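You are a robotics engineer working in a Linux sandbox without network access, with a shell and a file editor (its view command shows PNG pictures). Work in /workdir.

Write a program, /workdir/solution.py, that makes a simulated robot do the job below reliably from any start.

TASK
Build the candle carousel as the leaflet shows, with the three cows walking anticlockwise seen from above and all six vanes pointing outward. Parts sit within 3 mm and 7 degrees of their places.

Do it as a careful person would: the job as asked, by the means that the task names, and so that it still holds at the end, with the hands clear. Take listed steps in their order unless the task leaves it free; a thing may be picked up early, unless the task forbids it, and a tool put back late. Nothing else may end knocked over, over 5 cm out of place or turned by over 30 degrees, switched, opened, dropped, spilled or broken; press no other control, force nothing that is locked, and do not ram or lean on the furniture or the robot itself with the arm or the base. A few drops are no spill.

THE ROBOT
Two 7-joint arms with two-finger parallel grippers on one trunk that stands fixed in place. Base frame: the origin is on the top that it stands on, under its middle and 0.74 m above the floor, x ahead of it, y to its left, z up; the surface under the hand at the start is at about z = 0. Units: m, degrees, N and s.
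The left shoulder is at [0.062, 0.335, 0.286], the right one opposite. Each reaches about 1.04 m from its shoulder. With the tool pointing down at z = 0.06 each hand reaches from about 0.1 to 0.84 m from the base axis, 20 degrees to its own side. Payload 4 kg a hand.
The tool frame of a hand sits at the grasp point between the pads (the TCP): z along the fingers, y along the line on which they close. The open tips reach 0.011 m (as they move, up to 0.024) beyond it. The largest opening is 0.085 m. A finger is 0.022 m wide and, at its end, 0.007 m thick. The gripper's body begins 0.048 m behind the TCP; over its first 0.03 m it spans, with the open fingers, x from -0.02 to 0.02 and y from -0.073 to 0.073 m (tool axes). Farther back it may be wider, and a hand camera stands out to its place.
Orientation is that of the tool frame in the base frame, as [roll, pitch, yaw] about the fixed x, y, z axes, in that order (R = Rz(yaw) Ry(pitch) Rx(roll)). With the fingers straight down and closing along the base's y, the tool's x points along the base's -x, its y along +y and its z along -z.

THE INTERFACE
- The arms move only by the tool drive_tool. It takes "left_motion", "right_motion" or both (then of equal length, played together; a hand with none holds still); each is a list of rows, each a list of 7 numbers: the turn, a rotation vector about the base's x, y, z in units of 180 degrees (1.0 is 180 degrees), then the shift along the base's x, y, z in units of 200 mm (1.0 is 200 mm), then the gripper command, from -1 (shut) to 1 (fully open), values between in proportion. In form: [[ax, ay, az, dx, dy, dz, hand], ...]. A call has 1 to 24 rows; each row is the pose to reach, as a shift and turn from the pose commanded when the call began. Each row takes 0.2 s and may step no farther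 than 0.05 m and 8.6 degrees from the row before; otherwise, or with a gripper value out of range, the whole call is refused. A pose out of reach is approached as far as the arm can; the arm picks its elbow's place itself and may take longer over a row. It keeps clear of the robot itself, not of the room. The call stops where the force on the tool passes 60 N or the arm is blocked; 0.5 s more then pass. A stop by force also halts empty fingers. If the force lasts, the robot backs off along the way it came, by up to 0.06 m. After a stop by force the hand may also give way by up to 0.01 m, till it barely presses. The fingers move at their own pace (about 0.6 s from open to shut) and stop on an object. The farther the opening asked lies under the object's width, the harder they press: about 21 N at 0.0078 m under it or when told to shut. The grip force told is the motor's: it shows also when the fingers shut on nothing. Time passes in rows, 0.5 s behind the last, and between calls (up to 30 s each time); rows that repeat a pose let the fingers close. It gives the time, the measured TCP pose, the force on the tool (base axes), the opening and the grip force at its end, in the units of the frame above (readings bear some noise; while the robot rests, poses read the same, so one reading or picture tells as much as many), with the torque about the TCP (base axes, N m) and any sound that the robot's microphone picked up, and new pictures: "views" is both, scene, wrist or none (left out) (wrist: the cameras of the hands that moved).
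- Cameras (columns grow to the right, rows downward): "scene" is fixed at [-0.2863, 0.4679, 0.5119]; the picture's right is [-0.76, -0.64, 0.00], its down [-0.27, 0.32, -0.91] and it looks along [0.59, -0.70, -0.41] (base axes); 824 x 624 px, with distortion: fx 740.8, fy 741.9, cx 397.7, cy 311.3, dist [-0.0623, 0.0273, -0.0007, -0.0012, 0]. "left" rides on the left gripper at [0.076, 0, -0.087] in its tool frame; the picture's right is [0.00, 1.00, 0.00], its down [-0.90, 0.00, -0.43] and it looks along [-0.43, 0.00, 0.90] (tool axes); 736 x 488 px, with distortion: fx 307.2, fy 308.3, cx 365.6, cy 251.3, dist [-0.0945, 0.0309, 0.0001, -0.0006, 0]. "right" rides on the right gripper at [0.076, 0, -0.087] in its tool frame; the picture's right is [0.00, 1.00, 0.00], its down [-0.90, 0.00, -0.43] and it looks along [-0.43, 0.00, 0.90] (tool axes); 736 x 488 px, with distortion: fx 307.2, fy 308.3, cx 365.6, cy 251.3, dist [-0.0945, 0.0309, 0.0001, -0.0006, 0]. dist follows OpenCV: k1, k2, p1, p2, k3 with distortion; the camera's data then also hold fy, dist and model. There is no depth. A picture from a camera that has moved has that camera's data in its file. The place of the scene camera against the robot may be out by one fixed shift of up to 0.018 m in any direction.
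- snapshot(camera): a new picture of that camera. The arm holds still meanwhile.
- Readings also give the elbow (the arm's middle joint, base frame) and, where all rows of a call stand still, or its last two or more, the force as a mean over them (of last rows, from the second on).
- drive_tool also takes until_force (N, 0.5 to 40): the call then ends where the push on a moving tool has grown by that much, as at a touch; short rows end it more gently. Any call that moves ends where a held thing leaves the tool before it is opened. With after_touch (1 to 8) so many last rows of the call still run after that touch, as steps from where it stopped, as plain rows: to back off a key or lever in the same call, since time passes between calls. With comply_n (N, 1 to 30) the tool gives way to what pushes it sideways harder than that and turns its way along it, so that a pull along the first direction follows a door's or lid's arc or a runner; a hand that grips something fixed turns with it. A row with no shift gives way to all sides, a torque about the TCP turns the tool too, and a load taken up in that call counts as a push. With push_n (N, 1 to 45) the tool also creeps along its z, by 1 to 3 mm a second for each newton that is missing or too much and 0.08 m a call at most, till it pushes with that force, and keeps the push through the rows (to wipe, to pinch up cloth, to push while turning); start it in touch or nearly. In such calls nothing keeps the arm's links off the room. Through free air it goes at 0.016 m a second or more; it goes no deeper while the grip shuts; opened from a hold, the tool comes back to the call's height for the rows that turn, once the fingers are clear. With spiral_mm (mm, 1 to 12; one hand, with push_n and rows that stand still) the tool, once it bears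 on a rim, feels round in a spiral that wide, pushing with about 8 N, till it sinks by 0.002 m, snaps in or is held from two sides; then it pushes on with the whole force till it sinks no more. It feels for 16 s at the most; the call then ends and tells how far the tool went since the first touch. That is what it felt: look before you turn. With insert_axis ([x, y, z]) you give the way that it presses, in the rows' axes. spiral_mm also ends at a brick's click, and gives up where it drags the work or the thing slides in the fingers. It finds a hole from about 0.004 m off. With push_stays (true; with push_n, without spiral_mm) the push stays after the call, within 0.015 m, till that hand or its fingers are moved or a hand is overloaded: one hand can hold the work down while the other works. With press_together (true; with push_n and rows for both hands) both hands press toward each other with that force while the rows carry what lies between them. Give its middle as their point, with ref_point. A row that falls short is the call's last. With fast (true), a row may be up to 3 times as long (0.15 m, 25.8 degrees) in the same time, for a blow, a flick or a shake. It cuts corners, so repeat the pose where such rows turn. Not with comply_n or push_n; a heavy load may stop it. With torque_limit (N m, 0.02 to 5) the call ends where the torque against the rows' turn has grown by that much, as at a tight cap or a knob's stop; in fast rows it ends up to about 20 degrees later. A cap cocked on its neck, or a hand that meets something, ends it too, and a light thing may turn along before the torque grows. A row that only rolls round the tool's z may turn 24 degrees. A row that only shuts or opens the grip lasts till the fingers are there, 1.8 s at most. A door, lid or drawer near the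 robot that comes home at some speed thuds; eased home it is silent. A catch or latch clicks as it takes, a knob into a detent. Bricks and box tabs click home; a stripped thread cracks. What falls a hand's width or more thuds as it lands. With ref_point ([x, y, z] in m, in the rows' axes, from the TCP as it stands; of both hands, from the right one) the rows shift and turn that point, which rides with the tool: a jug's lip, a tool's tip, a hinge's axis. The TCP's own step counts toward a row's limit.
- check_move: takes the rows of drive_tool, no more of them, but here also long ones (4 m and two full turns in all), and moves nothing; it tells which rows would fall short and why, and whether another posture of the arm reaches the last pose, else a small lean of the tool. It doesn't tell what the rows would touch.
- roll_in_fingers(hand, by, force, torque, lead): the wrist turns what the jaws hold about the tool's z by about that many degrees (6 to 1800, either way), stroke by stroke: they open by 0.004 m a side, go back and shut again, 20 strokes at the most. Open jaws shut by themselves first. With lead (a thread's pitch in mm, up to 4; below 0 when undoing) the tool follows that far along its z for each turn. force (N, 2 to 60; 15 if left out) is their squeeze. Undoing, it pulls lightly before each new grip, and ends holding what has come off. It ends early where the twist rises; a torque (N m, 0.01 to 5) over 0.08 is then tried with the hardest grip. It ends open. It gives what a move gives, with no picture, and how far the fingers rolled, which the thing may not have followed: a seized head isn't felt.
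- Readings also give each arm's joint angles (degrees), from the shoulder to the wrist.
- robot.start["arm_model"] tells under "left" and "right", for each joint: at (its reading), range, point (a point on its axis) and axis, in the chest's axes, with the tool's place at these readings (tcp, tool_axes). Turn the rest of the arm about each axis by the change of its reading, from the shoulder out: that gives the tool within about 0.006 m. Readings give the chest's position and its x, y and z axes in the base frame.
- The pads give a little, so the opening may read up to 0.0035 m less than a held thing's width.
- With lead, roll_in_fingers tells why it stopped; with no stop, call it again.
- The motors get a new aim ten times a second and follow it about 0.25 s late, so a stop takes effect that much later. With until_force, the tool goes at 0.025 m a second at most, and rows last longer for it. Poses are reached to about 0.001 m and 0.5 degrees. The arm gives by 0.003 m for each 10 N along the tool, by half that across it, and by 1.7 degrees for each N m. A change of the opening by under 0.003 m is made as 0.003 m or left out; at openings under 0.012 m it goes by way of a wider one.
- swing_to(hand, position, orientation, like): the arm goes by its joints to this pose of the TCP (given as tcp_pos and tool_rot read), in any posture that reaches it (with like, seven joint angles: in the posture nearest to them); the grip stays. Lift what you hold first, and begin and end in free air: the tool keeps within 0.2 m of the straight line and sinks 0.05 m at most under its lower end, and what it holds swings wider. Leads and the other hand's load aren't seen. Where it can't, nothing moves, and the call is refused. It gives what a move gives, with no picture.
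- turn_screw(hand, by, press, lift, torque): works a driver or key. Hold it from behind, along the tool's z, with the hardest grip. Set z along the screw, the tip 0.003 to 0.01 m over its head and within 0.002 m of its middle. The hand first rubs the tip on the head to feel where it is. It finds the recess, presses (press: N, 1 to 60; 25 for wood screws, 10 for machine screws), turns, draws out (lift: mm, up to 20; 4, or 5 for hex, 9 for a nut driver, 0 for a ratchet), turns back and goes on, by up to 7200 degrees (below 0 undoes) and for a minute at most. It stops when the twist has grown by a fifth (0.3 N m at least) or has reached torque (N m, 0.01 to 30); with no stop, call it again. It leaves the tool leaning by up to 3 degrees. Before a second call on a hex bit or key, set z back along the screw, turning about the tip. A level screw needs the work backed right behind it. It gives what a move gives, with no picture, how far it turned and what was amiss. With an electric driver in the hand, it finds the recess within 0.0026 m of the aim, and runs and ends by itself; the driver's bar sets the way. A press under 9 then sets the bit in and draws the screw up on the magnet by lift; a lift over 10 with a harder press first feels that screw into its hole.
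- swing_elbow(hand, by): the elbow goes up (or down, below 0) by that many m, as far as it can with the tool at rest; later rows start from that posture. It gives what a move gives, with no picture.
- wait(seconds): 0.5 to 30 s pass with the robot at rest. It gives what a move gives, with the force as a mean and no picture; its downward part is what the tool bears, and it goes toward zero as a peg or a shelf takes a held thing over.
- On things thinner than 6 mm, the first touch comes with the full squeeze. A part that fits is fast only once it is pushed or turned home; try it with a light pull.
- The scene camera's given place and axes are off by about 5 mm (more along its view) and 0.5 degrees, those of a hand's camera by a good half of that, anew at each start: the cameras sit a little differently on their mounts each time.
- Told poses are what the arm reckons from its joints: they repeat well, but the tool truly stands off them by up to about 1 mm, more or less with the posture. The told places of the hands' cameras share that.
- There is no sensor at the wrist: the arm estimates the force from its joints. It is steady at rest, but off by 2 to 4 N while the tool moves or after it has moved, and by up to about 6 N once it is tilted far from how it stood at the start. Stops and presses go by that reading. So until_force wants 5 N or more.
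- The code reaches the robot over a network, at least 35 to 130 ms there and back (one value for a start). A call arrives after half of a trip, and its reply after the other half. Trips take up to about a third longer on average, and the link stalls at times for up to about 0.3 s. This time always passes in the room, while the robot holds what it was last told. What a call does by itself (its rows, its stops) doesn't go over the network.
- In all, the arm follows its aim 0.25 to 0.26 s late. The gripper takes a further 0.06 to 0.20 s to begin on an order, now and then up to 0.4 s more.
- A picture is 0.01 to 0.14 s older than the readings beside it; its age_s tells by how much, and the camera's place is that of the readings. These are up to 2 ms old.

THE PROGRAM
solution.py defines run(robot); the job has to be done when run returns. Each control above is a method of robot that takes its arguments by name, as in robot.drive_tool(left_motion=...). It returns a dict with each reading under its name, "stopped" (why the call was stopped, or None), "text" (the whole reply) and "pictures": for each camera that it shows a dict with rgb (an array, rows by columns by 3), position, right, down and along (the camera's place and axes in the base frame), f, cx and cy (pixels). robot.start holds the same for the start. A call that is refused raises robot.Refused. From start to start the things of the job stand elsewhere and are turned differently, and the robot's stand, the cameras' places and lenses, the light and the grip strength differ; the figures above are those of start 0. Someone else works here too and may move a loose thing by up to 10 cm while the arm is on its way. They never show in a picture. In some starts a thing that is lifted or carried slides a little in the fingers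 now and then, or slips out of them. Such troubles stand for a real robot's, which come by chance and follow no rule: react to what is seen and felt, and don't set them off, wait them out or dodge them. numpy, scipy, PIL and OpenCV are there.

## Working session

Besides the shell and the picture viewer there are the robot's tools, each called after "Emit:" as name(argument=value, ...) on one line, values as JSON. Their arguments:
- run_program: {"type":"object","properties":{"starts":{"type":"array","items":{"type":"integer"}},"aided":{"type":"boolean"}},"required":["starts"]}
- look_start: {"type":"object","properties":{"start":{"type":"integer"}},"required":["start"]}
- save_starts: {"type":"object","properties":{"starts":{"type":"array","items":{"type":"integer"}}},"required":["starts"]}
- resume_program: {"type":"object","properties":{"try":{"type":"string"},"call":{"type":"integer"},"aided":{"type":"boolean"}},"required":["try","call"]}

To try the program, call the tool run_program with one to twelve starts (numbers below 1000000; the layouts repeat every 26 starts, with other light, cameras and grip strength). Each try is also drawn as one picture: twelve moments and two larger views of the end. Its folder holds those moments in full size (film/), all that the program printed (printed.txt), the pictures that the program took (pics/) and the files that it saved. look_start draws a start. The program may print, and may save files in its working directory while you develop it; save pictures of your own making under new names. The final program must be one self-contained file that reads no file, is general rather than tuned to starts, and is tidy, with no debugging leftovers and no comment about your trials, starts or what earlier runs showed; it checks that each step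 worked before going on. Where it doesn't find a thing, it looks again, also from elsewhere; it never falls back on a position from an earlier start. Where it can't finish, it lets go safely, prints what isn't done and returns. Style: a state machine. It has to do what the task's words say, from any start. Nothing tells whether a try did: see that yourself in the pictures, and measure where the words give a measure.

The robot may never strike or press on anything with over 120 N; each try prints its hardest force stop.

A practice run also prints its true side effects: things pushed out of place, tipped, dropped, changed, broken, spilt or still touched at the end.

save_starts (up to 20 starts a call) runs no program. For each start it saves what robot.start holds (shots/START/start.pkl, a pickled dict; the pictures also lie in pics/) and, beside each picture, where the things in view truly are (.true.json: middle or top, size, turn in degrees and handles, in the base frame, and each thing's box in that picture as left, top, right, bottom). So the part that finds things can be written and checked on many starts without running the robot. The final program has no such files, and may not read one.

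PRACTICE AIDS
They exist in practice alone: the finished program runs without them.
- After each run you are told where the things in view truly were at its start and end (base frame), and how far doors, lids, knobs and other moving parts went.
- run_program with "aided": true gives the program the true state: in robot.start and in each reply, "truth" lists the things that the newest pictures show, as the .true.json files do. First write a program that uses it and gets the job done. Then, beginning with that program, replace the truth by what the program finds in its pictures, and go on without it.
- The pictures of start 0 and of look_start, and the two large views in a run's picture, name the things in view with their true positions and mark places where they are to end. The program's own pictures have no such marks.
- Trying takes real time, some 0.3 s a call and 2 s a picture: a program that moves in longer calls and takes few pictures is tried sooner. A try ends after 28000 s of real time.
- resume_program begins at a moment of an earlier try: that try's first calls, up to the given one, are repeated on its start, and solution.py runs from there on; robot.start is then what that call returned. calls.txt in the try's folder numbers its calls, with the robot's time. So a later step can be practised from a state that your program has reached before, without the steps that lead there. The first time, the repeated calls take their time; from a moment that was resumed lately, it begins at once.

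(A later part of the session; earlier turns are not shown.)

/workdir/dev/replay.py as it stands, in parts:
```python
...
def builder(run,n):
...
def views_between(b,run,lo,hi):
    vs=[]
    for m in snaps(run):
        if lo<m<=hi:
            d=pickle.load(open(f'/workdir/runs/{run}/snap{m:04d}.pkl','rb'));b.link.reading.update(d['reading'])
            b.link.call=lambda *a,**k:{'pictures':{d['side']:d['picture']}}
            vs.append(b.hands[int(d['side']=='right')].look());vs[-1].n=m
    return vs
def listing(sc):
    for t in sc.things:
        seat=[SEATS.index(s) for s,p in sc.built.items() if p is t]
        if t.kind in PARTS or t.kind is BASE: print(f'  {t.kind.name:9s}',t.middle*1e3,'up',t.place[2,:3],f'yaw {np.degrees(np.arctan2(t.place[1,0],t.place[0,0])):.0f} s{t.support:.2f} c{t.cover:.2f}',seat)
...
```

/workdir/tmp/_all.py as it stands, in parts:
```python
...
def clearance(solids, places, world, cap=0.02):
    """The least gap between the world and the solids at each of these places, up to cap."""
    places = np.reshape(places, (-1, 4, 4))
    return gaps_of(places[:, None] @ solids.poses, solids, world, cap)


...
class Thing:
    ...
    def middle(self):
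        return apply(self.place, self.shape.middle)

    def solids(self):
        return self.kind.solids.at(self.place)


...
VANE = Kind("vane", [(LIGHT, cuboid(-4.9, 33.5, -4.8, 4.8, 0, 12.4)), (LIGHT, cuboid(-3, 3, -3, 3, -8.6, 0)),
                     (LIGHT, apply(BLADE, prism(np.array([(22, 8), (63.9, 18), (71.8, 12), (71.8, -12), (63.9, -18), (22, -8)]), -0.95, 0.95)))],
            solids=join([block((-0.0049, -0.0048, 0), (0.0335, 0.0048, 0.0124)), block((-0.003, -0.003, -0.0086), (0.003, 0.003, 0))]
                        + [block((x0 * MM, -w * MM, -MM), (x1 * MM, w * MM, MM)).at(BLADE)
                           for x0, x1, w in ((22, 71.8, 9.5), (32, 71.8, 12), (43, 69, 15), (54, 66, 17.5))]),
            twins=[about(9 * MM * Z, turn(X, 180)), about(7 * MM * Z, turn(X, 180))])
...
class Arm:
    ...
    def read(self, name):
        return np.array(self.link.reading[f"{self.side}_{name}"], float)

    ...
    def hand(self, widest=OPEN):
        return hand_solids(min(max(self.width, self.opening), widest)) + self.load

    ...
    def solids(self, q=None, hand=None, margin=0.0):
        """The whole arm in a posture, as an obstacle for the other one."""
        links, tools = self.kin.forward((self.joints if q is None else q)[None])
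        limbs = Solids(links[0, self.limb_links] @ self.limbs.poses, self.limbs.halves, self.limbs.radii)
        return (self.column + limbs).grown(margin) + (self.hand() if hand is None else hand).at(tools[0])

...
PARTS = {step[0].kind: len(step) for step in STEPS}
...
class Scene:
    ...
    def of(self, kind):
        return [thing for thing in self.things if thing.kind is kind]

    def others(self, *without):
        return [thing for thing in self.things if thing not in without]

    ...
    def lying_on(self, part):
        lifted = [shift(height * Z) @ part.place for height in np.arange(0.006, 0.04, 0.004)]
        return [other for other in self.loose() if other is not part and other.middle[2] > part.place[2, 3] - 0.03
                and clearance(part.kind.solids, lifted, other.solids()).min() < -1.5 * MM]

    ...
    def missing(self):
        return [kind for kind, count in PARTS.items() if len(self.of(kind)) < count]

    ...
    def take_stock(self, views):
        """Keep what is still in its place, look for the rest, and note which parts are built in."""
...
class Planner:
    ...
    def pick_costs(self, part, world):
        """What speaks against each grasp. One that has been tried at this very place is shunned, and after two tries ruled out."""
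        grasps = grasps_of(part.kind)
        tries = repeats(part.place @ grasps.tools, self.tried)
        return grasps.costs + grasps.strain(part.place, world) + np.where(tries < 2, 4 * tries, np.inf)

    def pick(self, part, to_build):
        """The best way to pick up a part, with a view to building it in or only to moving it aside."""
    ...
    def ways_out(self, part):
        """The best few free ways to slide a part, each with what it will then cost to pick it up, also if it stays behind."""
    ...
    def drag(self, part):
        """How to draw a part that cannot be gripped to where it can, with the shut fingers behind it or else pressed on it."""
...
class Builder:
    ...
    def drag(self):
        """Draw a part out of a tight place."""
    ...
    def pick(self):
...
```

```bash
cd /workdir && cat src/m_build.py
```

```text
# ------------------------------------------------------------------ the job, as a state machine

MOST_TROUBLES, MOST_PICKS = 40, 70
UNSEEN = block((0, -1, 0), (0.6, 1, 0.18))
UNSEEN_LEAFLETS = block((0, -1, 0), (0.1, 1, 0.33)).at(shift(0.45 * X) @ turn(Y, 35))
# Where the cameras stand to see the whole work top: x, y, the heading they look toward, and their lean from straight down.
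OUTLOOKS = {"left": [(0.31, 0.2, 15, 15), (0.3, 0, 10, 15), (0.33, 0.04, 90, 20), (0.2, 0.06, 90, 20), (0.29, 0.18, 180, 24), (0.3, 0.03, 180, 25)],
            "right": [(0.3, -0.31, 15, 15), (0.28, -0.12, -15, 15), (0.33, -0.2, -90, 25), (0.21, -0.18, -90, 20), (0.28, -0.08, 180, 24),
                      (0.3, -0.28, 180, 24)]}
ENTERED = 3.5 * MM
PECKS = [0 * X] * 2 + [radius * MM * level(degrees + 60 * radius) for radius in (0.7, 1.3) for degrees in (0, 180, 90, 270)]


class Builder:
    """Each state does one step, checks it and returns the next state."""

    def __init__(self, robot):
        self.link, self.scene = Link(robot), Scene()
        self.hands = left, right = [Hand(self.link, side, self.scene) for side in ("left", "right")]
        left.other, right.other = right, left
        self.planner, self.random = Planner(self.scene, self.hands), np.random.default_rng(0)
        self.plan, self.to_build, self.surveyed = None, True, False
        self.troubles = self.picks = self.passes = self.setbacks = 0

    @property
    def holder(self):
        return next((hand for hand in self.hands if hand.part), None)

    def run(self, state):
        while state:
            try:
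                state = state()
            except Trouble as trouble:
                print(f"Setback: {trouble}.")
                self.troubles += 1
                state = self.recover if self.troubles < MOST_TROUBLES else self.give_up

    # ---- states

    def survey(self):
        """Look over the whole work top, from other places after every setback."""
        scene = self.scene
        if scene.things:
            self.park_both()
        views = self.look_around(OUTLOOKS)
        if not scene.things:
            scene.find_room(views)
        back, middle = scene.of(LEAFLET)[0].place[:2, 3]
        views += self.look_around({"right": [(back - 0.05, scene.wall + 0.12, 180, 5), (back - 0.12, scene.wall + 0.14, 90, 0)],
                                   "left": [(back - 0.05, 0.2, 180, 5), (back - 0.04, middle, 180, 5)]})
        scene.take_stock(views)
        self.surveyed = True
        if scene.missing() and self.troubles < 2:
            raise Trouble(f"a {scene.missing()[0].name} was not found")
        return self.choose

    def choose(self):
        if not self.scene.open_seats():
            return self.finish if self.surveyed else self.survey
        if self.picks >= MOST_PICKS:
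            return self.give_up
        self.plan = self.planner.next_move()
        if not self.plan:
            self.planner.tried.clear()
            raise Trouble(f"no {self.scene.open_seats()[0].kind.name} can be reached")
        self.picks, self.passes, self.setbacks, self.surveyed = self.picks + 1, 0, 0, False
        return self.drag if isinstance(self.plan, Drag) else self.pick

    def drag(self):
        """Draw a part out of a tight place."""
        _, hand, part, tool, posture, way, pressed = self.plan
        middle = part.middle
        if self.approach(hand, posture, 0, part, inverse(part.place) @ tool):
            tool, press = shift((part.middle - middle) * [1, 1, pressed]) @ tool, {}
            self.planner.dragged.append(tool)
            hand.reach(tool @ shift(-STAND_OFF * Z))
            hand.reach(shift(4 * MM * Z) @ tool)
            if pressed:
                press["push_n"] = max(6 - float(hand.read("wrist_force") @ tool[:3, 2]), 1)
            hand.lower((12 if pressed else 4) * MM, 1.1 * MM)
            hand.slide(shift(way) @ hand.aim, 0.004, until_force=12, **press)
            hand.aim = hand.tool
            part.place = shift(way * norm((hand.tool - tool)[:2, 3]) / norm(way)) @ part.place
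            hand.back_off()
            self.sight(hand, part, 20, 6 * MM)
        return self.choose

    def pick(self):
        _, hand, part, grasp, posture, self.to_build = self.plan
        if not self.approach(hand, posture, grasp.openings[0], part, grasp.tools[0]):
            return self.choose
        if not np.isfinite(grasp.strain(part.place, self.scene.solids(part).grown(-MM), 80)[0]):
            return self.choose
        tool = part.place @ grasp.tools[0]
        self.planner.tried.append(tool)
        hand.reach(tool @ shift(-STAND_OFF * Z))
        hand.reach(tool)
        hand.shut(grasp)
        hand.hold(part, grasp)
        hand.leave(Z, 0.03)
        return self.examine

    def examine(self):
        """See how the part sits in the fingers, and choose what to do with it."""
        hand = self.holder
        self.measure(hand.part, [hand])
        if self.to_build and self.setbacks < 3:
            self.plan = self.planner.fitting(hand, hand.part, hand.grasp, True)
            if self.plan:
                return self.carry
            self.plan = self.planner.passing(hand) if self.passes < 4 else None
            if self.plan:
                return self.pass_on
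        return self.lay_down

    def pass_on(self):
        """Give the part to the other hand, which takes it in a better way."""
        giver, (_, grasp, giving, taking) = self.holder, self.plan
        taker, part = giver.other, giver.part
        self.passes += 1
        if giver.route(giving, giver.surroundings()) is None:
            taker.park()
        giver.go(giving)
        taker.bring(taking, grasp.openings[0])
        self.check_hold([giver, taker])
        taker.reach(part.place @ grasp.tools[0] @ shift(-0.03 * Z))
        self.check_hold([taker, giver])
        taker.reach(part.place @ grasp.tools[0])
        taker.shut(grasp)
        taker.hold(part, grasp)
        giver.let_go()
        giver.back_off()
        return self.examine

    def carry(self):
        """Bring the part over its seat, and the other hand's camera beside it."""
        hand, (_, seat, same, grasp, posture) = self.holder, self.plan
        hand.grasp = grasp
        hand.make_room()
        hand.go(posture)
        hand.other.set_fingers(0.02)
        hand.other.go(self.planner.lookout(hand, seat))
        self.check_hold([hand, hand.other], seat)
        if not np.isfinite(hand.grasp.strain(self.scene.goal(seat) @ same, self.scene.solids(hand.part).grown(-MM))[0]):
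            raise Trouble(f"the {hand.part.kind.name} cannot be built in as it is held")
        hand.reach(shift(2 * HOVER * Z) @ self.scene.mouths(seat)[0] @ same @ hand.grasp.tools[0])
        return self.insert

    def insert(self):
        hand, seat = self.holder, self.plan.seat
        for gate in range(len(self.scene.mouths(seat))):
            if not any(self.enter(gate, aside) for aside in PECKS):
                raise Trouble(f"the {hand.part.kind.name} does not go in")
        return self.square_up if seat.kind in (COW, VANE) else self.release

    def square_up(self):
        """Turn the platter or the hub back to how the leaflet shows it, by the part that has just gone in."""
        hand, rotor = self.holder, self.scene.parent(self.plan.seat)
        while abs(self.scene.spun(rotor)) > 2:
            before, back = rotor.place, about(rotor.place[:3, 3], turn(Z, -np.clip(self.scene.spun(rotor), -5, 5)))
            standing_still = self.scene.others(hand.part, rotor, *self.scene.riders(rotor))
            beside = join([hand.other.solids().grown(4 * MM)] + [thing.solids() for thing in standing_still])
            if (clearance(hand_solids(hand.grasp.openings[0]), back @ hand.aim, beside)[0] < MM
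                    or hand.follow(hand.joints, [back @ hand.aim], hand.surroundings()) is None):
                break
            hand.reach(back @ hand.aim, MM)
            rotor.place = back @ before
            self.scene.carry_along(rotor, before)
        return self.release

    def release(self):
        hand, seat = self.holder, self.plan.seat
        part = hand.part
        hand.let_go()
        hand.back_off()
        self.measure(part, [hand, hand.other], seat)
        if not self.scene.sits(part, seat):
            raise Trouble(f"the {part.kind.name} does not sit in its place")
        self.scene.built[seat] = part
        if part.kind is PLATTER and self.scene.of(STAND)[0].support < 0.6:  # the platter has hidden its stand till now
            self.scene.things.remove(self.scene.of(STAND)[0])
            return self.survey
        return self.choose

    def lay_down(self):
        hand = self.holder
        part, self.plan = hand.part, self.planner.resting(hand)
        if not self.plan:
            raise Trouble(f"there is no room for the {part.kind.name}")
        hand.make_room()
        hand.go(self.plan.posture)
        with contextlib.suppress(Trouble):
            self.measure(part, [hand])
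        if not hand.slide(shift(6 * MM * Z) @ self.plan.place @ hand.grasp.tools[0], 0.005, until_force=6):
            hand.lower(12 * MM, 1.1 * MM)
        hand.let_go()
        hand.back_off()
        if self.setbacks:
            return self.survey
        self.sight(hand, part, 10, 3 * MM)
        return self.choose

    def recover(self):
        """Get both hands clear, then go on with the part that is still held or look at everything afresh."""
        self.setbacks += 1
        for hand in sorted(self.hands, key=lambda hand: hand is self.holder):
            hand.aim = hand.tool
            if hand.part:
                hand.grip_again()
            if hand.part and self.setbacks > 5:
                hand.put_down()
            if not hand.part and hand.opening == 0:
                hand.set_fingers(hand.width + 0.01)
            if clearance(hand.hand(), hand.tool, hand.surroundings())[0] < 0.012:
                hand.leave(Z if hand.part or self.setbacks % 2 == 0 else -hand.tool[:3, 2], 0.03)
        if self.holder:
            return self.examine if self.setbacks < 4 else self.lay_down
        return self.survey

    def finish(self):
        self.park_both()
        print("The carousel is built.")

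    def give_up(self):
        for hand in self.hands:
            with contextlib.suppress(Trouble):
                hand.aim = hand.tool
                if hand.part:
                    hand.put_down()
                hand.set_fingers(hand.width + 0.01)
                hand.back_off()
                hand.park()
        missing = collections.Counter(seat.kind.name for seat in itertools.chain(*STEPS) if seat not in self.scene.built)
        print("Not built in:", ", ".join(f"{count} x {name}" for name, count in missing.items()) or "nothing, but the last check failed")

    # ---- what the states share

    def park_both(self):
        self.hands[1].make_room()
        self.hands[1].park()

    def look_around(self, outlooks):
        views, unseen = [], UNSEEN if self.scene.things else UNSEEN + UNSEEN_LEAFLETS
        for side, spots in outlooks.items():
            hand = next(hand for hand in self.hands if hand.side == side)
            hand.other.park(unseen)
            spots = spots + self.random.uniform(-1, 1, (len(spots), 4)) * [0.03, 0.03, 20, 4] * min(self.troubles, 1)
            tools = [shift((x, y, 0.35)) @ frame(-Z, -level(toward)) @ turn(Y, -lean) @ turn(Z, 90) @ inverse(CAMERA) for x, y, toward, lean in spots]
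            world = hand.surroundings() + unseen
            tools = [tool for tool in tools if clearance(hand_solids(OPEN), tool, world)[0] > 0.005]
            while tools:
                options = [(costs[0] + 0.3 * np.abs(q[0] - hand.joints).max(), k, q[0])
                           for k, (q, costs) in enumerate(hand.postures(tool, world) for tool in tools) if len(q)]
                found = cheapest(options, len(options), lambda option: hand.route(option[2], world))
                if not found:
                    break
                del tools[found[1]]
                hand.bring(found[2], OPEN, unseen)
                views.append(hand.look())
        return views

    def approach(self, hand, posture, opening, part, tool):
        """Bring a hand over a part and tell whether that lies as the plan had it."""
        hand.make_room()
        hand.bring(posture, opening)
        before = part.place
        self.sight(hand, part, 3, 1.5 * MM)
        distance, angle = difference(before @ tool, part.place @ tool)
        return distance < 5 * MM and angle < 10

    def sight(self, hand, part, degrees, metres):
        """Find a part that lies near its believed place, and make sure that it is not the other way round or on another face."""
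        views, others, best = [hand.look()], self.scene.others(part), None

        def better(place, margin):
            found = Thing(part.kind, place)
            track([found], [Belief(place, degrees, metres, shift(found.middle))], views, others)
            return found if merit(found) > merit(best) + margin else best

        for twin in (np.eye(4), *part.kind.twins):
            best = better((best or part).place @ twin, 0.15)
        if part.kind in (COW, VANE) and best.support < 0.7:
            rolled = recognise(part.kind, anyhow(part.kind, part.middle, 0.01), views, others, 6000)
            best = better(rolled.place, 0.1) if rolled else best
        if best.support < 0.5 or best.cover < -0.1:
            self.scene.things.remove(part)
            raise Trouble(f"the {part.kind.name} is not where it was expected")
        part.place = best.place

    def measure(self, part, hands, seat=None, afresh=True):
        """Fit a part, and what it is to go onto, to the pictures of these hands. Unless it is done afresh,
        nothing has touched them since the last time."""
        scene, views = self.scene, [hand.look() for hand in hands]
        carriers = [scene.parent(seat), *(scene.of(PLATTER) if seat.kind is CROSSBAR else [])] if seat else []
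        things = [part, *carriers]
        trial = self.fitted(things, views, scene.others(*things), afresh)
        if seat and carriers[-1].kind is not BASE:
            trial = self.second_opinion(things, trial, views, afresh)
        if min(found.support for found in trial) < 0.45:
            raise Trouble(f"the {part.kind.name} cannot be made out")
        for thing, found in zip(things, trial):
            before, thing.place, thing.support, thing.cover = thing.place, found.place, found.support, found.cover
            scene.carry_along(thing, before, *carriers)
        if self.holder:
            self.holder.hold(part, self.holder.grasp)

    def fitted(self, things, views, others, afresh):
        """Copies of a part and its carriers as the views show them; a held part that fits badly is sought farther off."""
        holder, (part, *carriers), options = self.holder, things, []
        play = {COW: (1, 1, 5), VANE: (1, 1, 5), HUB: (0.3, 0.3, 0.2)}.get(part.kind, (1, 1, 0.2))
        for doubt in (1, 4) if afresh else (0.25, 1, 4):
            trial = [Thing(thing.kind, thing.place) for thing in things]
            beliefs = [holder.belief(doubt * (1 + afresh * self.setbacks)) if holder else Belief(part.place, 4, 1.5 * MM)]
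            beliefs += [Belief(thing.place, (0.2, 0.2, 1) if thing.kind is BASE else play, min(doubt, 1) * MM) for thing in carriers]
            if doubt < 1:
                fit(trial, beliefs, views, others, ROUGH[1:], views[1:])
            else:
                track(trial, beliefs, views, others, views[1:])
            options.append((min(thing.support for thing in trial) - 0.02 * doubt, trial))
            if options[-1][0] > 0.58 or not holder:
                break
        return max(options, key=lambda option: option[0])[1]

    def second_opinion(self, things, trial, views, afresh):
        """The platter or the hub, which is the last of these things, may be too hidden by its cows or vanes to be found by itself.
        If it fits badly or strays from its seat, it is sought together with them."""
        *rest, rotor = things
        whole, others = self.scene.laden(rotor), self.scene.others(*things, *self.scene.riders(rotor, (COW, VANE)))
        seated = whole.place

        def trust(found):
            return found[-1].support - 0.1 * max(difference(found[-1].place, seated)[0] / MM - 2, 0)

        if trust(trial) > 0.8:
            return trial
        track([whole], [Belief(seated, (3, 3, 8), MM)], views, others + trial[:-1], views[1:])
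        return max(trial, self.fitted([*rest, whole], views, others, afresh), key=trust)

    def check_hold(self, hands, seat=None):
        """Measure the held part. If it has shifted far in the fingers, the plan for it no longer stands."""
        hand, before = self.holder, self.holder.grasp.tools[0]
        self.measure(hand.part, hands, seat)
        distance, angle = difference(before, hand.grasp.tools[0])
        if distance > 12 * MM or angle > 15:
            raise Trouble(f"the {hand.part.kind.name} has shifted in the fingers")

    def line_up(self, gate, aside):
        """Steer the held part to just over a mouth. Each move scatters a little, so the aim is the mean of what the looks ask for."""
        hand, (_, seat, same, _, _), looks = self.holder, self.plan, 0
        for attempt in range(6):
            self.measure(hand.part, [hand, hand.other], seat, not attempt)
            wanted, place = shift(HOVER * Z + aside) @ self.scene.mouths(seat)[gate], hand.part.place @ inverse(same)
            miss = apply(wanted, seat.corners) - apply(place, seat.corners)
            off = norm(miss[:, :2]).max()
            if attempt and off < (0.3 + 0.05 * attempt) * MM and abs(miss[0, 2]) < 2 * MM and difference(wanted, place)[1] < 1.2 or attempt == 5:
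                return
            looks = looks + 1 if off < MM and abs(miss[0, 2]) < 2 * MM else 1
            hand.hop(between(hand.aim, wanted @ inverse(place) @ hand.aim, 1 / looks))

    def enter(self, gate, aside):
        """One attempt to lower the held part into a mouth; if it stops on the rim, it is lifted again."""
        hand, (_, seat, same, _, _) = self.holder, self.plan
        self.line_up(gate, aside)
        mouths, start = self.scene.mouths(seat), hand.aim

        def depth():
            return mouths[gate][2, 3] - (hand.part.place @ inverse(same))[2, 3]

        hand.lower(ENTERED + MM - depth(), 1.1 * MM)
        if depth() < ENTERED:
            hand.slide(start, 3 * MM)
            return False
        if gate == len(mouths) - 1:
            hand.lower(seat.depth + 4 * MM - depth(), 1.8 * MM)
            if depth() < seat.depth - 2 * MM:
                hand.lower(seat.depth + 3 * MM - depth(), 3.2 * MM)
            hand.slide(shift(MM * Z) @ hand.aim)
        return True


def run(robot):
    builder = Builder(robot)
    builder.run(builder.survey)
```

```bash
cd /workdir && cat dev/replay.py && tail -30 runs/025_start30/printed.txt
```

```text
# replay helpers: builder(run,n) from a saved state, views_between(b,run,lo,hi)
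import os,sys
__name__='x';exec(open('/workdir/dev/t_fake.py').read().split("Hand.look=")[0]);exec(open('/workdir/dev/draw.py').read())
def builder(run,n):
    d=pickle.load(open(f'/workdir/runs/{run}/state{n:04d}.pkl','rb'))
    class R: start=dict(load_start(0),**d['reading'])
    b=_B[0]=Builder(R);restore(b,d)
    for h in b.hands:
        for m in snaps(run):
            s=pickle.load(open(f'/workdir/runs/{run}/snap{m:04d}.pkl','rb'))
            if s['side']==h.side:
                l=Lens(s['picture']);l.offset,l.table_tone=h.lens.offset,h.lens.table_tone;h.lens=l;break
    return b
def views_between(b,run,lo,hi):
    vs=[]
    for m in snaps(run):
        if lo<m<=hi:
            d=pickle.load(open(f'/workdir/runs/{run}/snap{m:04d}.pkl','rb'));b.link.reading.update(d['reading'])
            b.link.call=lambda *a,**k:{'pictures':{d['side']:d['picture']}}
            vs.append(b.hands[int(d['side']=='right')].look());vs[-1].n=m
    return vs
def listing(sc):
    for t in sc.things:
        seat=[SEATS.index(s) for s,p in sc.built.items() if p is t]
        if t.kind in PARTS or t.kind is BASE: print(f'  {t.kind.name:9s}',t.middle*1e3,'up',t.place[2,:3],f'yaw {np.degrees(np.arctan2(t.place[1,0],t.place[0,0])):.0f} s{t.support:.2f} c{t.cover:.2f}',seat)
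def at_snap(run,n,count=2):
    """builder and views as they were when snapshot n (the last of count) was taken"""
    d=pickle.load(open(f'/workdir/runs/{run}/snap{n:04d}.pkl','rb'))
    class R: start=dict(load_start(0),**d['reading'])
    b=_B[0]=Builder(R);restore(b,d['state']);vs=[]
    for m in range(n-count+1,n+1):
        s=pickle.load(open(f'/workdir/runs/{run}/snap{m:04d}.pkl','rb'));h=b.hands[int(s['side']=='right')]
        l=Lens(s['picture']);l.offset,l.table_tone=h.lens.offset,h.lens.table_tone;h.lens=l
        b.link.call=lambda *a,**k:{'pictures':{s['side']:s['picture']}};vs.append(h.look());vs[-1].age=s['picture'].get('age_s')
    return b,vs
DRAG vane rake lean 32 from [ 212. -445.    8.] way [89. 32.] moved [88. 33.  1.] 
Setback: the vane is not where it was expected.
NO PLAN
built 4 troubles 1 calls 309 real 989 MB 294
```

```bash
cd /workdir && export OPENBLAS_NUM_THREADS=1 && cat > tmp/t_f3.py <<'EOF'
exec(open('/workdir/dev/replay.py').read())
import time
b=builder('025_start30',257);sc=b.scene;pl=b.planner
vs=views_between(b,'025_start30',257,309);sc.take_stock(vs);listing(sc);print(len(vs),[k.name for k in sc.missing()])
for t in sc.things:
    if t.kind not in PARTS: print(t.kind.name,(t.middle*1e3).round(), f'yaw {np.degrees(np.arctan2(t.place[1,0],t.place[0,0])):.0f}')
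print('wall',sc.wall)
part=min(sc.of(VANE),key=lambda p:p.middle[1])
print('lying_on',[t.kind.name for t in sc.lying_on(part)])
for t in sc.others(part):
    c=clearance(part.kind.solids,part.place,t.solids(),0.05)[0]
    if c<.05: print(t.kind.name,round(c*1e3,1))
c=pl.pick_costs(part,sc.solids(part));print('pick costs',np.sort(c)[:10])
t=time.time();print(pl.pick(part,False),time.time()-t)
t=time.time();w=pl.ways_out(part);print([(round(g,2),(x[:2]*1e3).round()) for g,x in w],time.time()-t)
t=time.time();d=pl.drag(part);print(d and (d.cost,d.hand.side,d.way,d.pressed),time.time()-t)
pickle.dump((sc.things,sc.wall),open('/workdir/tmp/s30.pkl','wb')) if 0 else None
EOF
timeout 560 python3 tmp/t_f3.py
```

```text
  base      [ 231.91 -130.27    9.85] up [0. 0. 1.] yaw -90 s0.77 c0.00 []
  platter   [171.64 129.54  90.91] up [-0.13 -0.11  0.99] yaw 48 s0.80 c0.00 []
  pillar    [ 231.89 -199.09   76.54] up [-0.  0.  1.] yaw 95 s0.00 c0.00 [4]
  pillar    [232.04 -61.29  76.09] up [0. 0. 1.] yaw -178 s0.00 c0.00 [5]
  hub       [  80.27 -143.63   13.09] up [-0.  0.  1.] yaw -21 s0.81 c0.00 []
  candle    [ 301.02 -130.35   39.44] up [-0. -0.  1.] yaw 30 s0.00 c0.00 [6]
  candle    [ 163.34 -130.23   41.48] up [-0.03  0.04  1.  ] yaw -121 s0.00 c0.00 [7]
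  crossbar  [303.   139.78   7.15] up [-0.    0.02  1.  ] yaw 73 s0.77 c0.00 []
  cow       [ 130.49 -234.14    6.7 ] up [ 0.02  1.   -0.03] yaw -51 s0.74 c0.00 []
  cow       [ 307.29 -235.48    7.87] up [ 0.    1.   -0.01] yaw 77 s0.75 c0.00 []
  cow       [ 151.32 -279.32   20.63] up [-0.01 -0.05  1.  ] yaw -28 s0.67 c0.00 []
  vane      [329.96  96.8   24.96] up [-0.07 -0.45  0.89] yaw -17 s0.87 c0.00 []
  vane      [304.33 138.55  18.72] up [ 0.01 -0.02  1.  ] yaw -0 s0.83 c0.00 []
  vane      [412.86 151.21  10.54] up [ 0.09 -0.96  0.26] yaw 164 s0.85 c0.00 []
  vane      [393.11 -96.64  31.36] up [ 0. -0.  1.] yaw -0 s0.83 c0.00 []
  vane      [302.1  -33.47  10.17] up [ 0.1  -0.96  0.26] yaw -12 s0.77 c0.00 []
  vane      [ 263.   -395.31   10.98] up [ 0.09 -0.95  0.29] yaw -8 s0.84 c0.57 []
15 []
leaflet [ 539. -114.  138.] yaw 0
leaflet [530. 597. 138.] yaw 0
pane rack [265. 339.  14.] yaw 0
base [ 232. -130.   10.] yaw -90
vane rack [380. -65.  13.] yaw -0
candle tray [ 270. -327.   12.] yaw 179
pillar tray [ 386. -373.   12.] yaw 79
lantern frame [161. 182.   6.] yaw 27
platter stand [190.  60.  12.] yaw 0
wall -0.4969999999999999
lying_on []
candle tray -6.1
pick costs [inf inf inf inf inf inf inf inf inf inf]
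None 0.0806739330291748
[(np.float64(5.96), array([  4., -25.])), (np.float64(6.05), array([ 13., -22.])), (np.float64(6.15), array([ 19., -16.])), (np.float64(6.19), array([ -4., -25.])), (np.float64(6.34), array([ 38., -32.]))] 8.866304874420166
None 9.684372663497925
```

```bash
cd /workdir && cat src/i_scene.py && cat tmp/t_d.py
```

```text
# ------------------------------------------------------------------ the leaflet's steps, and what is known of the work top

class Seat:
    """Where a part belongs on the part that carries it, how far it slides in to get there, and the
    outermost point of it that has to meet a hole or a peg."""

    def __init__(self, kind, parent, offset, depth, corner):
        self.kind, self.parent, self.offset, self.depth = kind, parent, offset, depth * MM
        self.corners = MM * np.array(corner) * [[1, 1, 1], [-1, -1, 1]]


PLATTER_HEIGHT, HUB_HEIGHT, PLATTER_TURN = 23.6, 130, 30
STEPS = ([Seat(PLATTER, BASE, upright(PLATTER_HEIGHT * MM * Z, PLATTER_TURN), 12, (0, 0, -16))],
         [Seat(COW, PLATTER, turn(Z, a) @ upright(MM * np.array([SLOT_RADIUS, 0, PLATTER_TOP]), 90), 9, (7, 0, -9)) for a in (0, 120, 240)],
         [Seat(PILLAR, BASE, shift(MM * np.array([r, 0, BASE_TOP])), 11, (0, 0, -11)) for r in (SOCKET_RADIUS, -SOCKET_RADIUS)],
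         [Seat(CANDLE, BASE, shift(MM * np.array([0, r, BASE_TOP])), 12, (0, 0, -12)) for r in (SOCKET_RADIUS, -SOCKET_RADIUS)],
         [Seat(CROSSBAR, BASE, shift((BASE_TOP + PILLAR_SHOULDER) * MM * Z), 11, (SOCKET_RADIUS, 0, 0))],
         [Seat(HUB, PLATTER, upright(HUB_HEIGHT * MM * Z, -PLATTER_TURN), 12, (0, 0, 0))],
         [Seat(VANE, HUB, turn(Z, a) @ shift(MM * np.array([VANE_RADIUS, 0, HUB_TOP])), 8.6, (3, 3, -8.6)) for a in range(0, 360, 60)])
PARTS = {step[0].kind: len(step) for step in STEPS}
SEARCH_ORDER = (BASE, RACK, CANDLE_TRAY, PILLAR_TRAY, PLATTER, PILLAR, HUB, CANDLE, CROSSBAR, FRAME, STAND, COW, VANE)
SITE = disc(0.081, (BASE_TOP + 1) * MM, 0.2)


def same_places(kind):
    """The turns of a part after which it sits in its seat just as well."""
    count = {PLATTER: 6}.get(kind, kind.symmetry or 12)
    middle = {PILLAR: PILLAR_SHOULDER / 2, CROSSBAR: 6}.get(kind)
    flips = [np.eye(4)] + ([about(middle * MM * Z, turn(X, 180))] if middle else [])
    return [turn(Z, 360 * k / count) @ flip for flip in flips for k in range(count)]


class Scene:
    def __init__(self):
        self.things, self.built, self.wall = [], {}, -0.44

    def of(self, kind):
        return [thing for thing in self.things if thing.kind is kind]

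    def others(self, *without):
        return [thing for thing in self.things if thing not in without]

    def loose(self):
        return [thing for thing in self.things if thing.kind in PARTS and thing not in self.built.values()]

    def open_seats(self):
        """The empty seats of the first step that is not done."""
        return next(filter(None, ([seat for seat in step if seat not in self.built] for step in STEPS)), [])

    def parent(self, seat):
        return self.of(seat.parent)[0]

    def goal(self, seat):
        return self.parent(seat).place @ seat.offset

    def mouths(self, seat):
        """The places on its way in at which a part meets a hole or a peg. The crossbar first meets the spindle."""
        goal = self.goal(seat)
        spindle = [pose(goal[:3, :3], apply(self.of(PLATTER)[0].place, SPINDLE_TOP * MM * Z))] if seat.kind is CROSSBAR else []
        return spindle + [goal @ shift(seat.depth * Z)]

    def sits(self, part, seat):
        """Whether a part is home in a seat, within the play that it has there. Those that can spin may be turned anyhow."""
        goal, spins = self.goal(seat), part.kind in (PLATTER, HUB, PILLAR, CANDLE)
        misses = [inverse(goal) @ part.place @ inverse(same) for same in same_places(seat.kind)]
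        return part.kind is seat.kind and any(
            abs(miss[2, 3]) < 2.5 * MM and norm(miss[:3, 3]) < 4 * MM
            and (angle_between(Z, miss[:3, 2]) < 6 if spins else difference(np.eye(4), miss)[1] < 11) for miss in misses)

    def spun(self, rotor):
        """By how many degrees the platter or the hub stands turned from how the leaflet shows it."""
        on_base = inverse(self.of(BASE)[0].place) @ rotor.place
        return wrapped(heading(on_base[:, 0]) - PLATTER_TURN * (rotor.kind is PLATTER), 60)

    def riders(self, thing, kinds=PARTS):
        """The parts of these kinds that are built on a thing."""
        return [part for seat, part in self.built.items() if seat.parent is thing.kind and seat.kind in kinds]

    def laden(self, rotor):
        """The platter or the hub as one thing with its cows or vanes, stood squarely on the base's axis."""
        pieces = [(colour, apply(inverse(rotor.place) @ part.place, points))
                  for part in (rotor, *self.riders(rotor, (COW, VANE))) for colour, points in zip(part.shape.colours, part.shape.pieces)]
        base, height = self.of(BASE)[0].place, (PLATTER_HEIGHT + HUB_HEIGHT * (rotor.kind is HUB)) * MM
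        return Thing(Kind(rotor.kind.name, pieces, rotor.shape.marks), base @ upright(height * Z, heading((inverse(base) @ rotor.place)[:, 0])))

    def carousel(self, last_kind=VANE):
        """The room that the carousel will take once the parts of this kind are built in."""
        places, solids = {BASE: self.of(BASE)[0].place}, []
        for seat in itertools.chain(*STEPS):
            if last_kind not in places or seat.kind is last_kind:
                places[seat.kind] = places[seat.parent] @ seat.offset
                solids.append(seat.kind.solids.at(places[seat.kind]))
        return join(solids)

    def carry_along(self, thing, old_place, *without):
        """A thing has been found moved: so has all that is built on it."""
        for rider in self.riders(thing):
            if rider not in without:
                before, rider.place = rider.place, thing.place @ inverse(old_place) @ rider.place
                self.carry_along(rider, before)

    def on_site(self):
        """The loose parts that lie where the carousel is to stand."""
        site = SITE.at(self.of(BASE)[0].place)
        return [part for part in self.loose() if clearance(part.kind.solids, part.place, site)[0] < 0]

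    def lying_on(self, part):
        lifted = [shift(height * Z) @ part.place for height in np.arange(0.006, 0.04, 0.004)]
        return [other for other in self.loose() if other is not part and other.middle[2] > part.place[2, 3] - 0.03
                and clearance(part.kind.solids, lifted, other.solids()).min() < -1.5 * MM]

    def room(self):
        """What stands round the work top: the robot's trunk, the walls, and the bounds of what has been seen."""
        back = min([thing.place[0, 3] for thing in self.of(LEAFLET)] + [0.51]) + 0.165
        return join([TRUNK, block((-1, self.wall - 0.2, 0), (1, self.wall, 2)), block((back, -1, 0), (1, 1, 2)),
                     block((-1, 0.66, 0), (1, 1, 2)), block((-1, -1, 0), (-0.32, 1, 2)), block((-1, -1, 1.05), (1, 1, 2))])

    def solids(self, *without):
        return join([TABLE, self.room()] + [thing.solids() for thing in self.others(*without)])

    def find_room(self, views):
        """Learn how the cameras see and sit, and where the fixed things stand."""
        for lens in {view.lens for view in views}:
            lens.table_tone = table_tone([view for view in views if view.lens is lens])
        for stages in (CALIBRATION, CALIBRATION[1:]):
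            marks = []
            for kind in (BASE, RACK, CANDLE_TRAY):
                marks.append(find_flat(kind, views, marks))
            calibrate(marks, views, marks, stages)
        self.wall, self.things = find_wall(views), find_leaflets(views)
        self.things.append(find_flat(PANE_RACK, views, self.things + marks[:2]))

    def missing(self):
        return [kind for kind, count in PARTS.items() if len(self.of(kind)) < count]

    def still_there(self, thing, views):
        """Whether the pictures show a thing about where it was; its place is brought up to date.
        A part that is built in may be hidden by the others, so it takes plain signs to give it up."""
        others = self.others(thing)
        if thing.kind not in PARTS:
            found = Thing(thing.kind, thing.place)
            there = fit([found], [standing(thing.place, 2, 2 * MM)], views, others, ROUGH) > 0.4
        else:
            found = recognise(thing.kind, Belief(thing.place, 2, MM, shift(thing.middle)), nearest_views(views, thing.middle, 8), others, 0)
            if thing in self.built.values():
                return not found or found.support > 0.5 or found.cover > -0.5
            there = found and found.support > 0.5 and (merit(found) > -0.15 or found.support > 0.6 and found.cover > -0.3)
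        if there:
            before, thing.place, thing.support = thing.place, found.place, found.support
            self.carry_along(thing, before)
        return there

    def follow_carousel(self, views):
        """Find the base again if it has been moved, and see how far the platter and the hub have spun."""
        base = self.of(BASE)[0]
        if not self.still_there(base, views):
            before, found = base.place, find_flat(BASE, views, [thing for thing in self.others(base) if thing.kind not in PARTS])
            base.place = min(found.place, found.place @ turn(Z, 180), key=lambda place: difference(before, place)[1])
            self.carry_along(base, before)
        for rotor in self.riders(base, [PLATTER]) + [part for part in self.built.values() if part.kind is HUB]:
            spinning, before = [rotor, *self.riders(rotor, (COW, VANE))], rotor.place
            find_turn(spinning, views, self.others(*spinning))
            self.carry_along(rotor, before, *spinning)

    def take_stock(self, views):
        """Keep what is still in its place, look for the rest, and note which parts are built in."""
        if self.built:
            self.follow_carousel(views)
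        for thing in [thing for kind in SEARCH_ORDER for thing in self.of(kind)]:
            if not self.still_there(thing, views):
                self.things.remove(thing)
        self.built = {seat: part for seat, part in self.built.items() if part in self.things}
        kept = len(self.things)
        for kind in SEARCH_ORDER:
            while len(self.of(kind)) < PARTS.get(kind, 1):
                thing = self.find(kind, views)
                if not thing:
                    break
                self.things.append(thing)
        for k, thing in list(enumerate(self.things))[kept:]:
            if thing.kind in (COW, VANE) and merit(thing) < 0.3:
                again = recognise(thing.kind, anyhow(thing.kind, thing.middle, 0.008), nearest_views(views, thing.middle, 6), self.others(thing), 6000)
                self.things[k] = max(thing, again, key=merit)
        if not self.built:
            calibrate([thing for thing in self.things if thing.support > 0.6 and thing.kind is not PANE_RACK], views, self.things, FINE[:1])
        for seat in itertools.chain(*STEPS):
            if seat not in self.built and (seat.parent is BASE or any(built.kind is seat.parent for built in self.built)):
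                self.built.update((seat, part) for part in self.loose() if self.sits(part, seat))

    def find(self, kind, views):
        if kind not in PARTS:
            return find_flat(kind, views, self.things)
        lying = find_flat(kind, views, self.things) if kind is CROSSBAR else None
        options = [lying if convincing(lying) else max(lying, find_loose(kind, views, self.things), key=merit)]
        for seat in self.open_seats():
            seated = Thing(seat.kind, self.goal(seat))
            if seat.kind is kind and not any(self.sits(part, seat) for part in self.of(kind)) and self.still_there(seated, views):
                options.append(seated)
        return max(options, key=lambda thing: thing.support if thing else -1)
exec(open('/workdir/dev/replay.py').read())
import time
for run,n in [('020_start125',77),('019_start86',51),('019_start94',73),('020_start119',1071),('020_start122',272),('020_start122',1171),('019_start87',1441)]:
    b=builder(run,n);sc=b.scene
    l=[l for l in open(f'/workdir/runs/{run}/log.txt') if l.startswith(f'[{n} ') and 'DRAG' in l][0];at=np.array(l.split(' at [')[1].split(']')[0].split(),float)/1e3
    part=min(sc.loose(),key=lambda p:norm(p.middle-at))
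    t=time.time();W=b.planner.ways_out(part);print(run,n,[(round(float(g),1),*(w[:2]*1e3).round().astype(int).tolist()) for g,w in W],f'{time.time()-t:.0f}s')
    b.planner.ways_out=lambda p:W
    d=b.planner.drag(part);print('   ',describe(d),d and d.pressed,flush=True)
```

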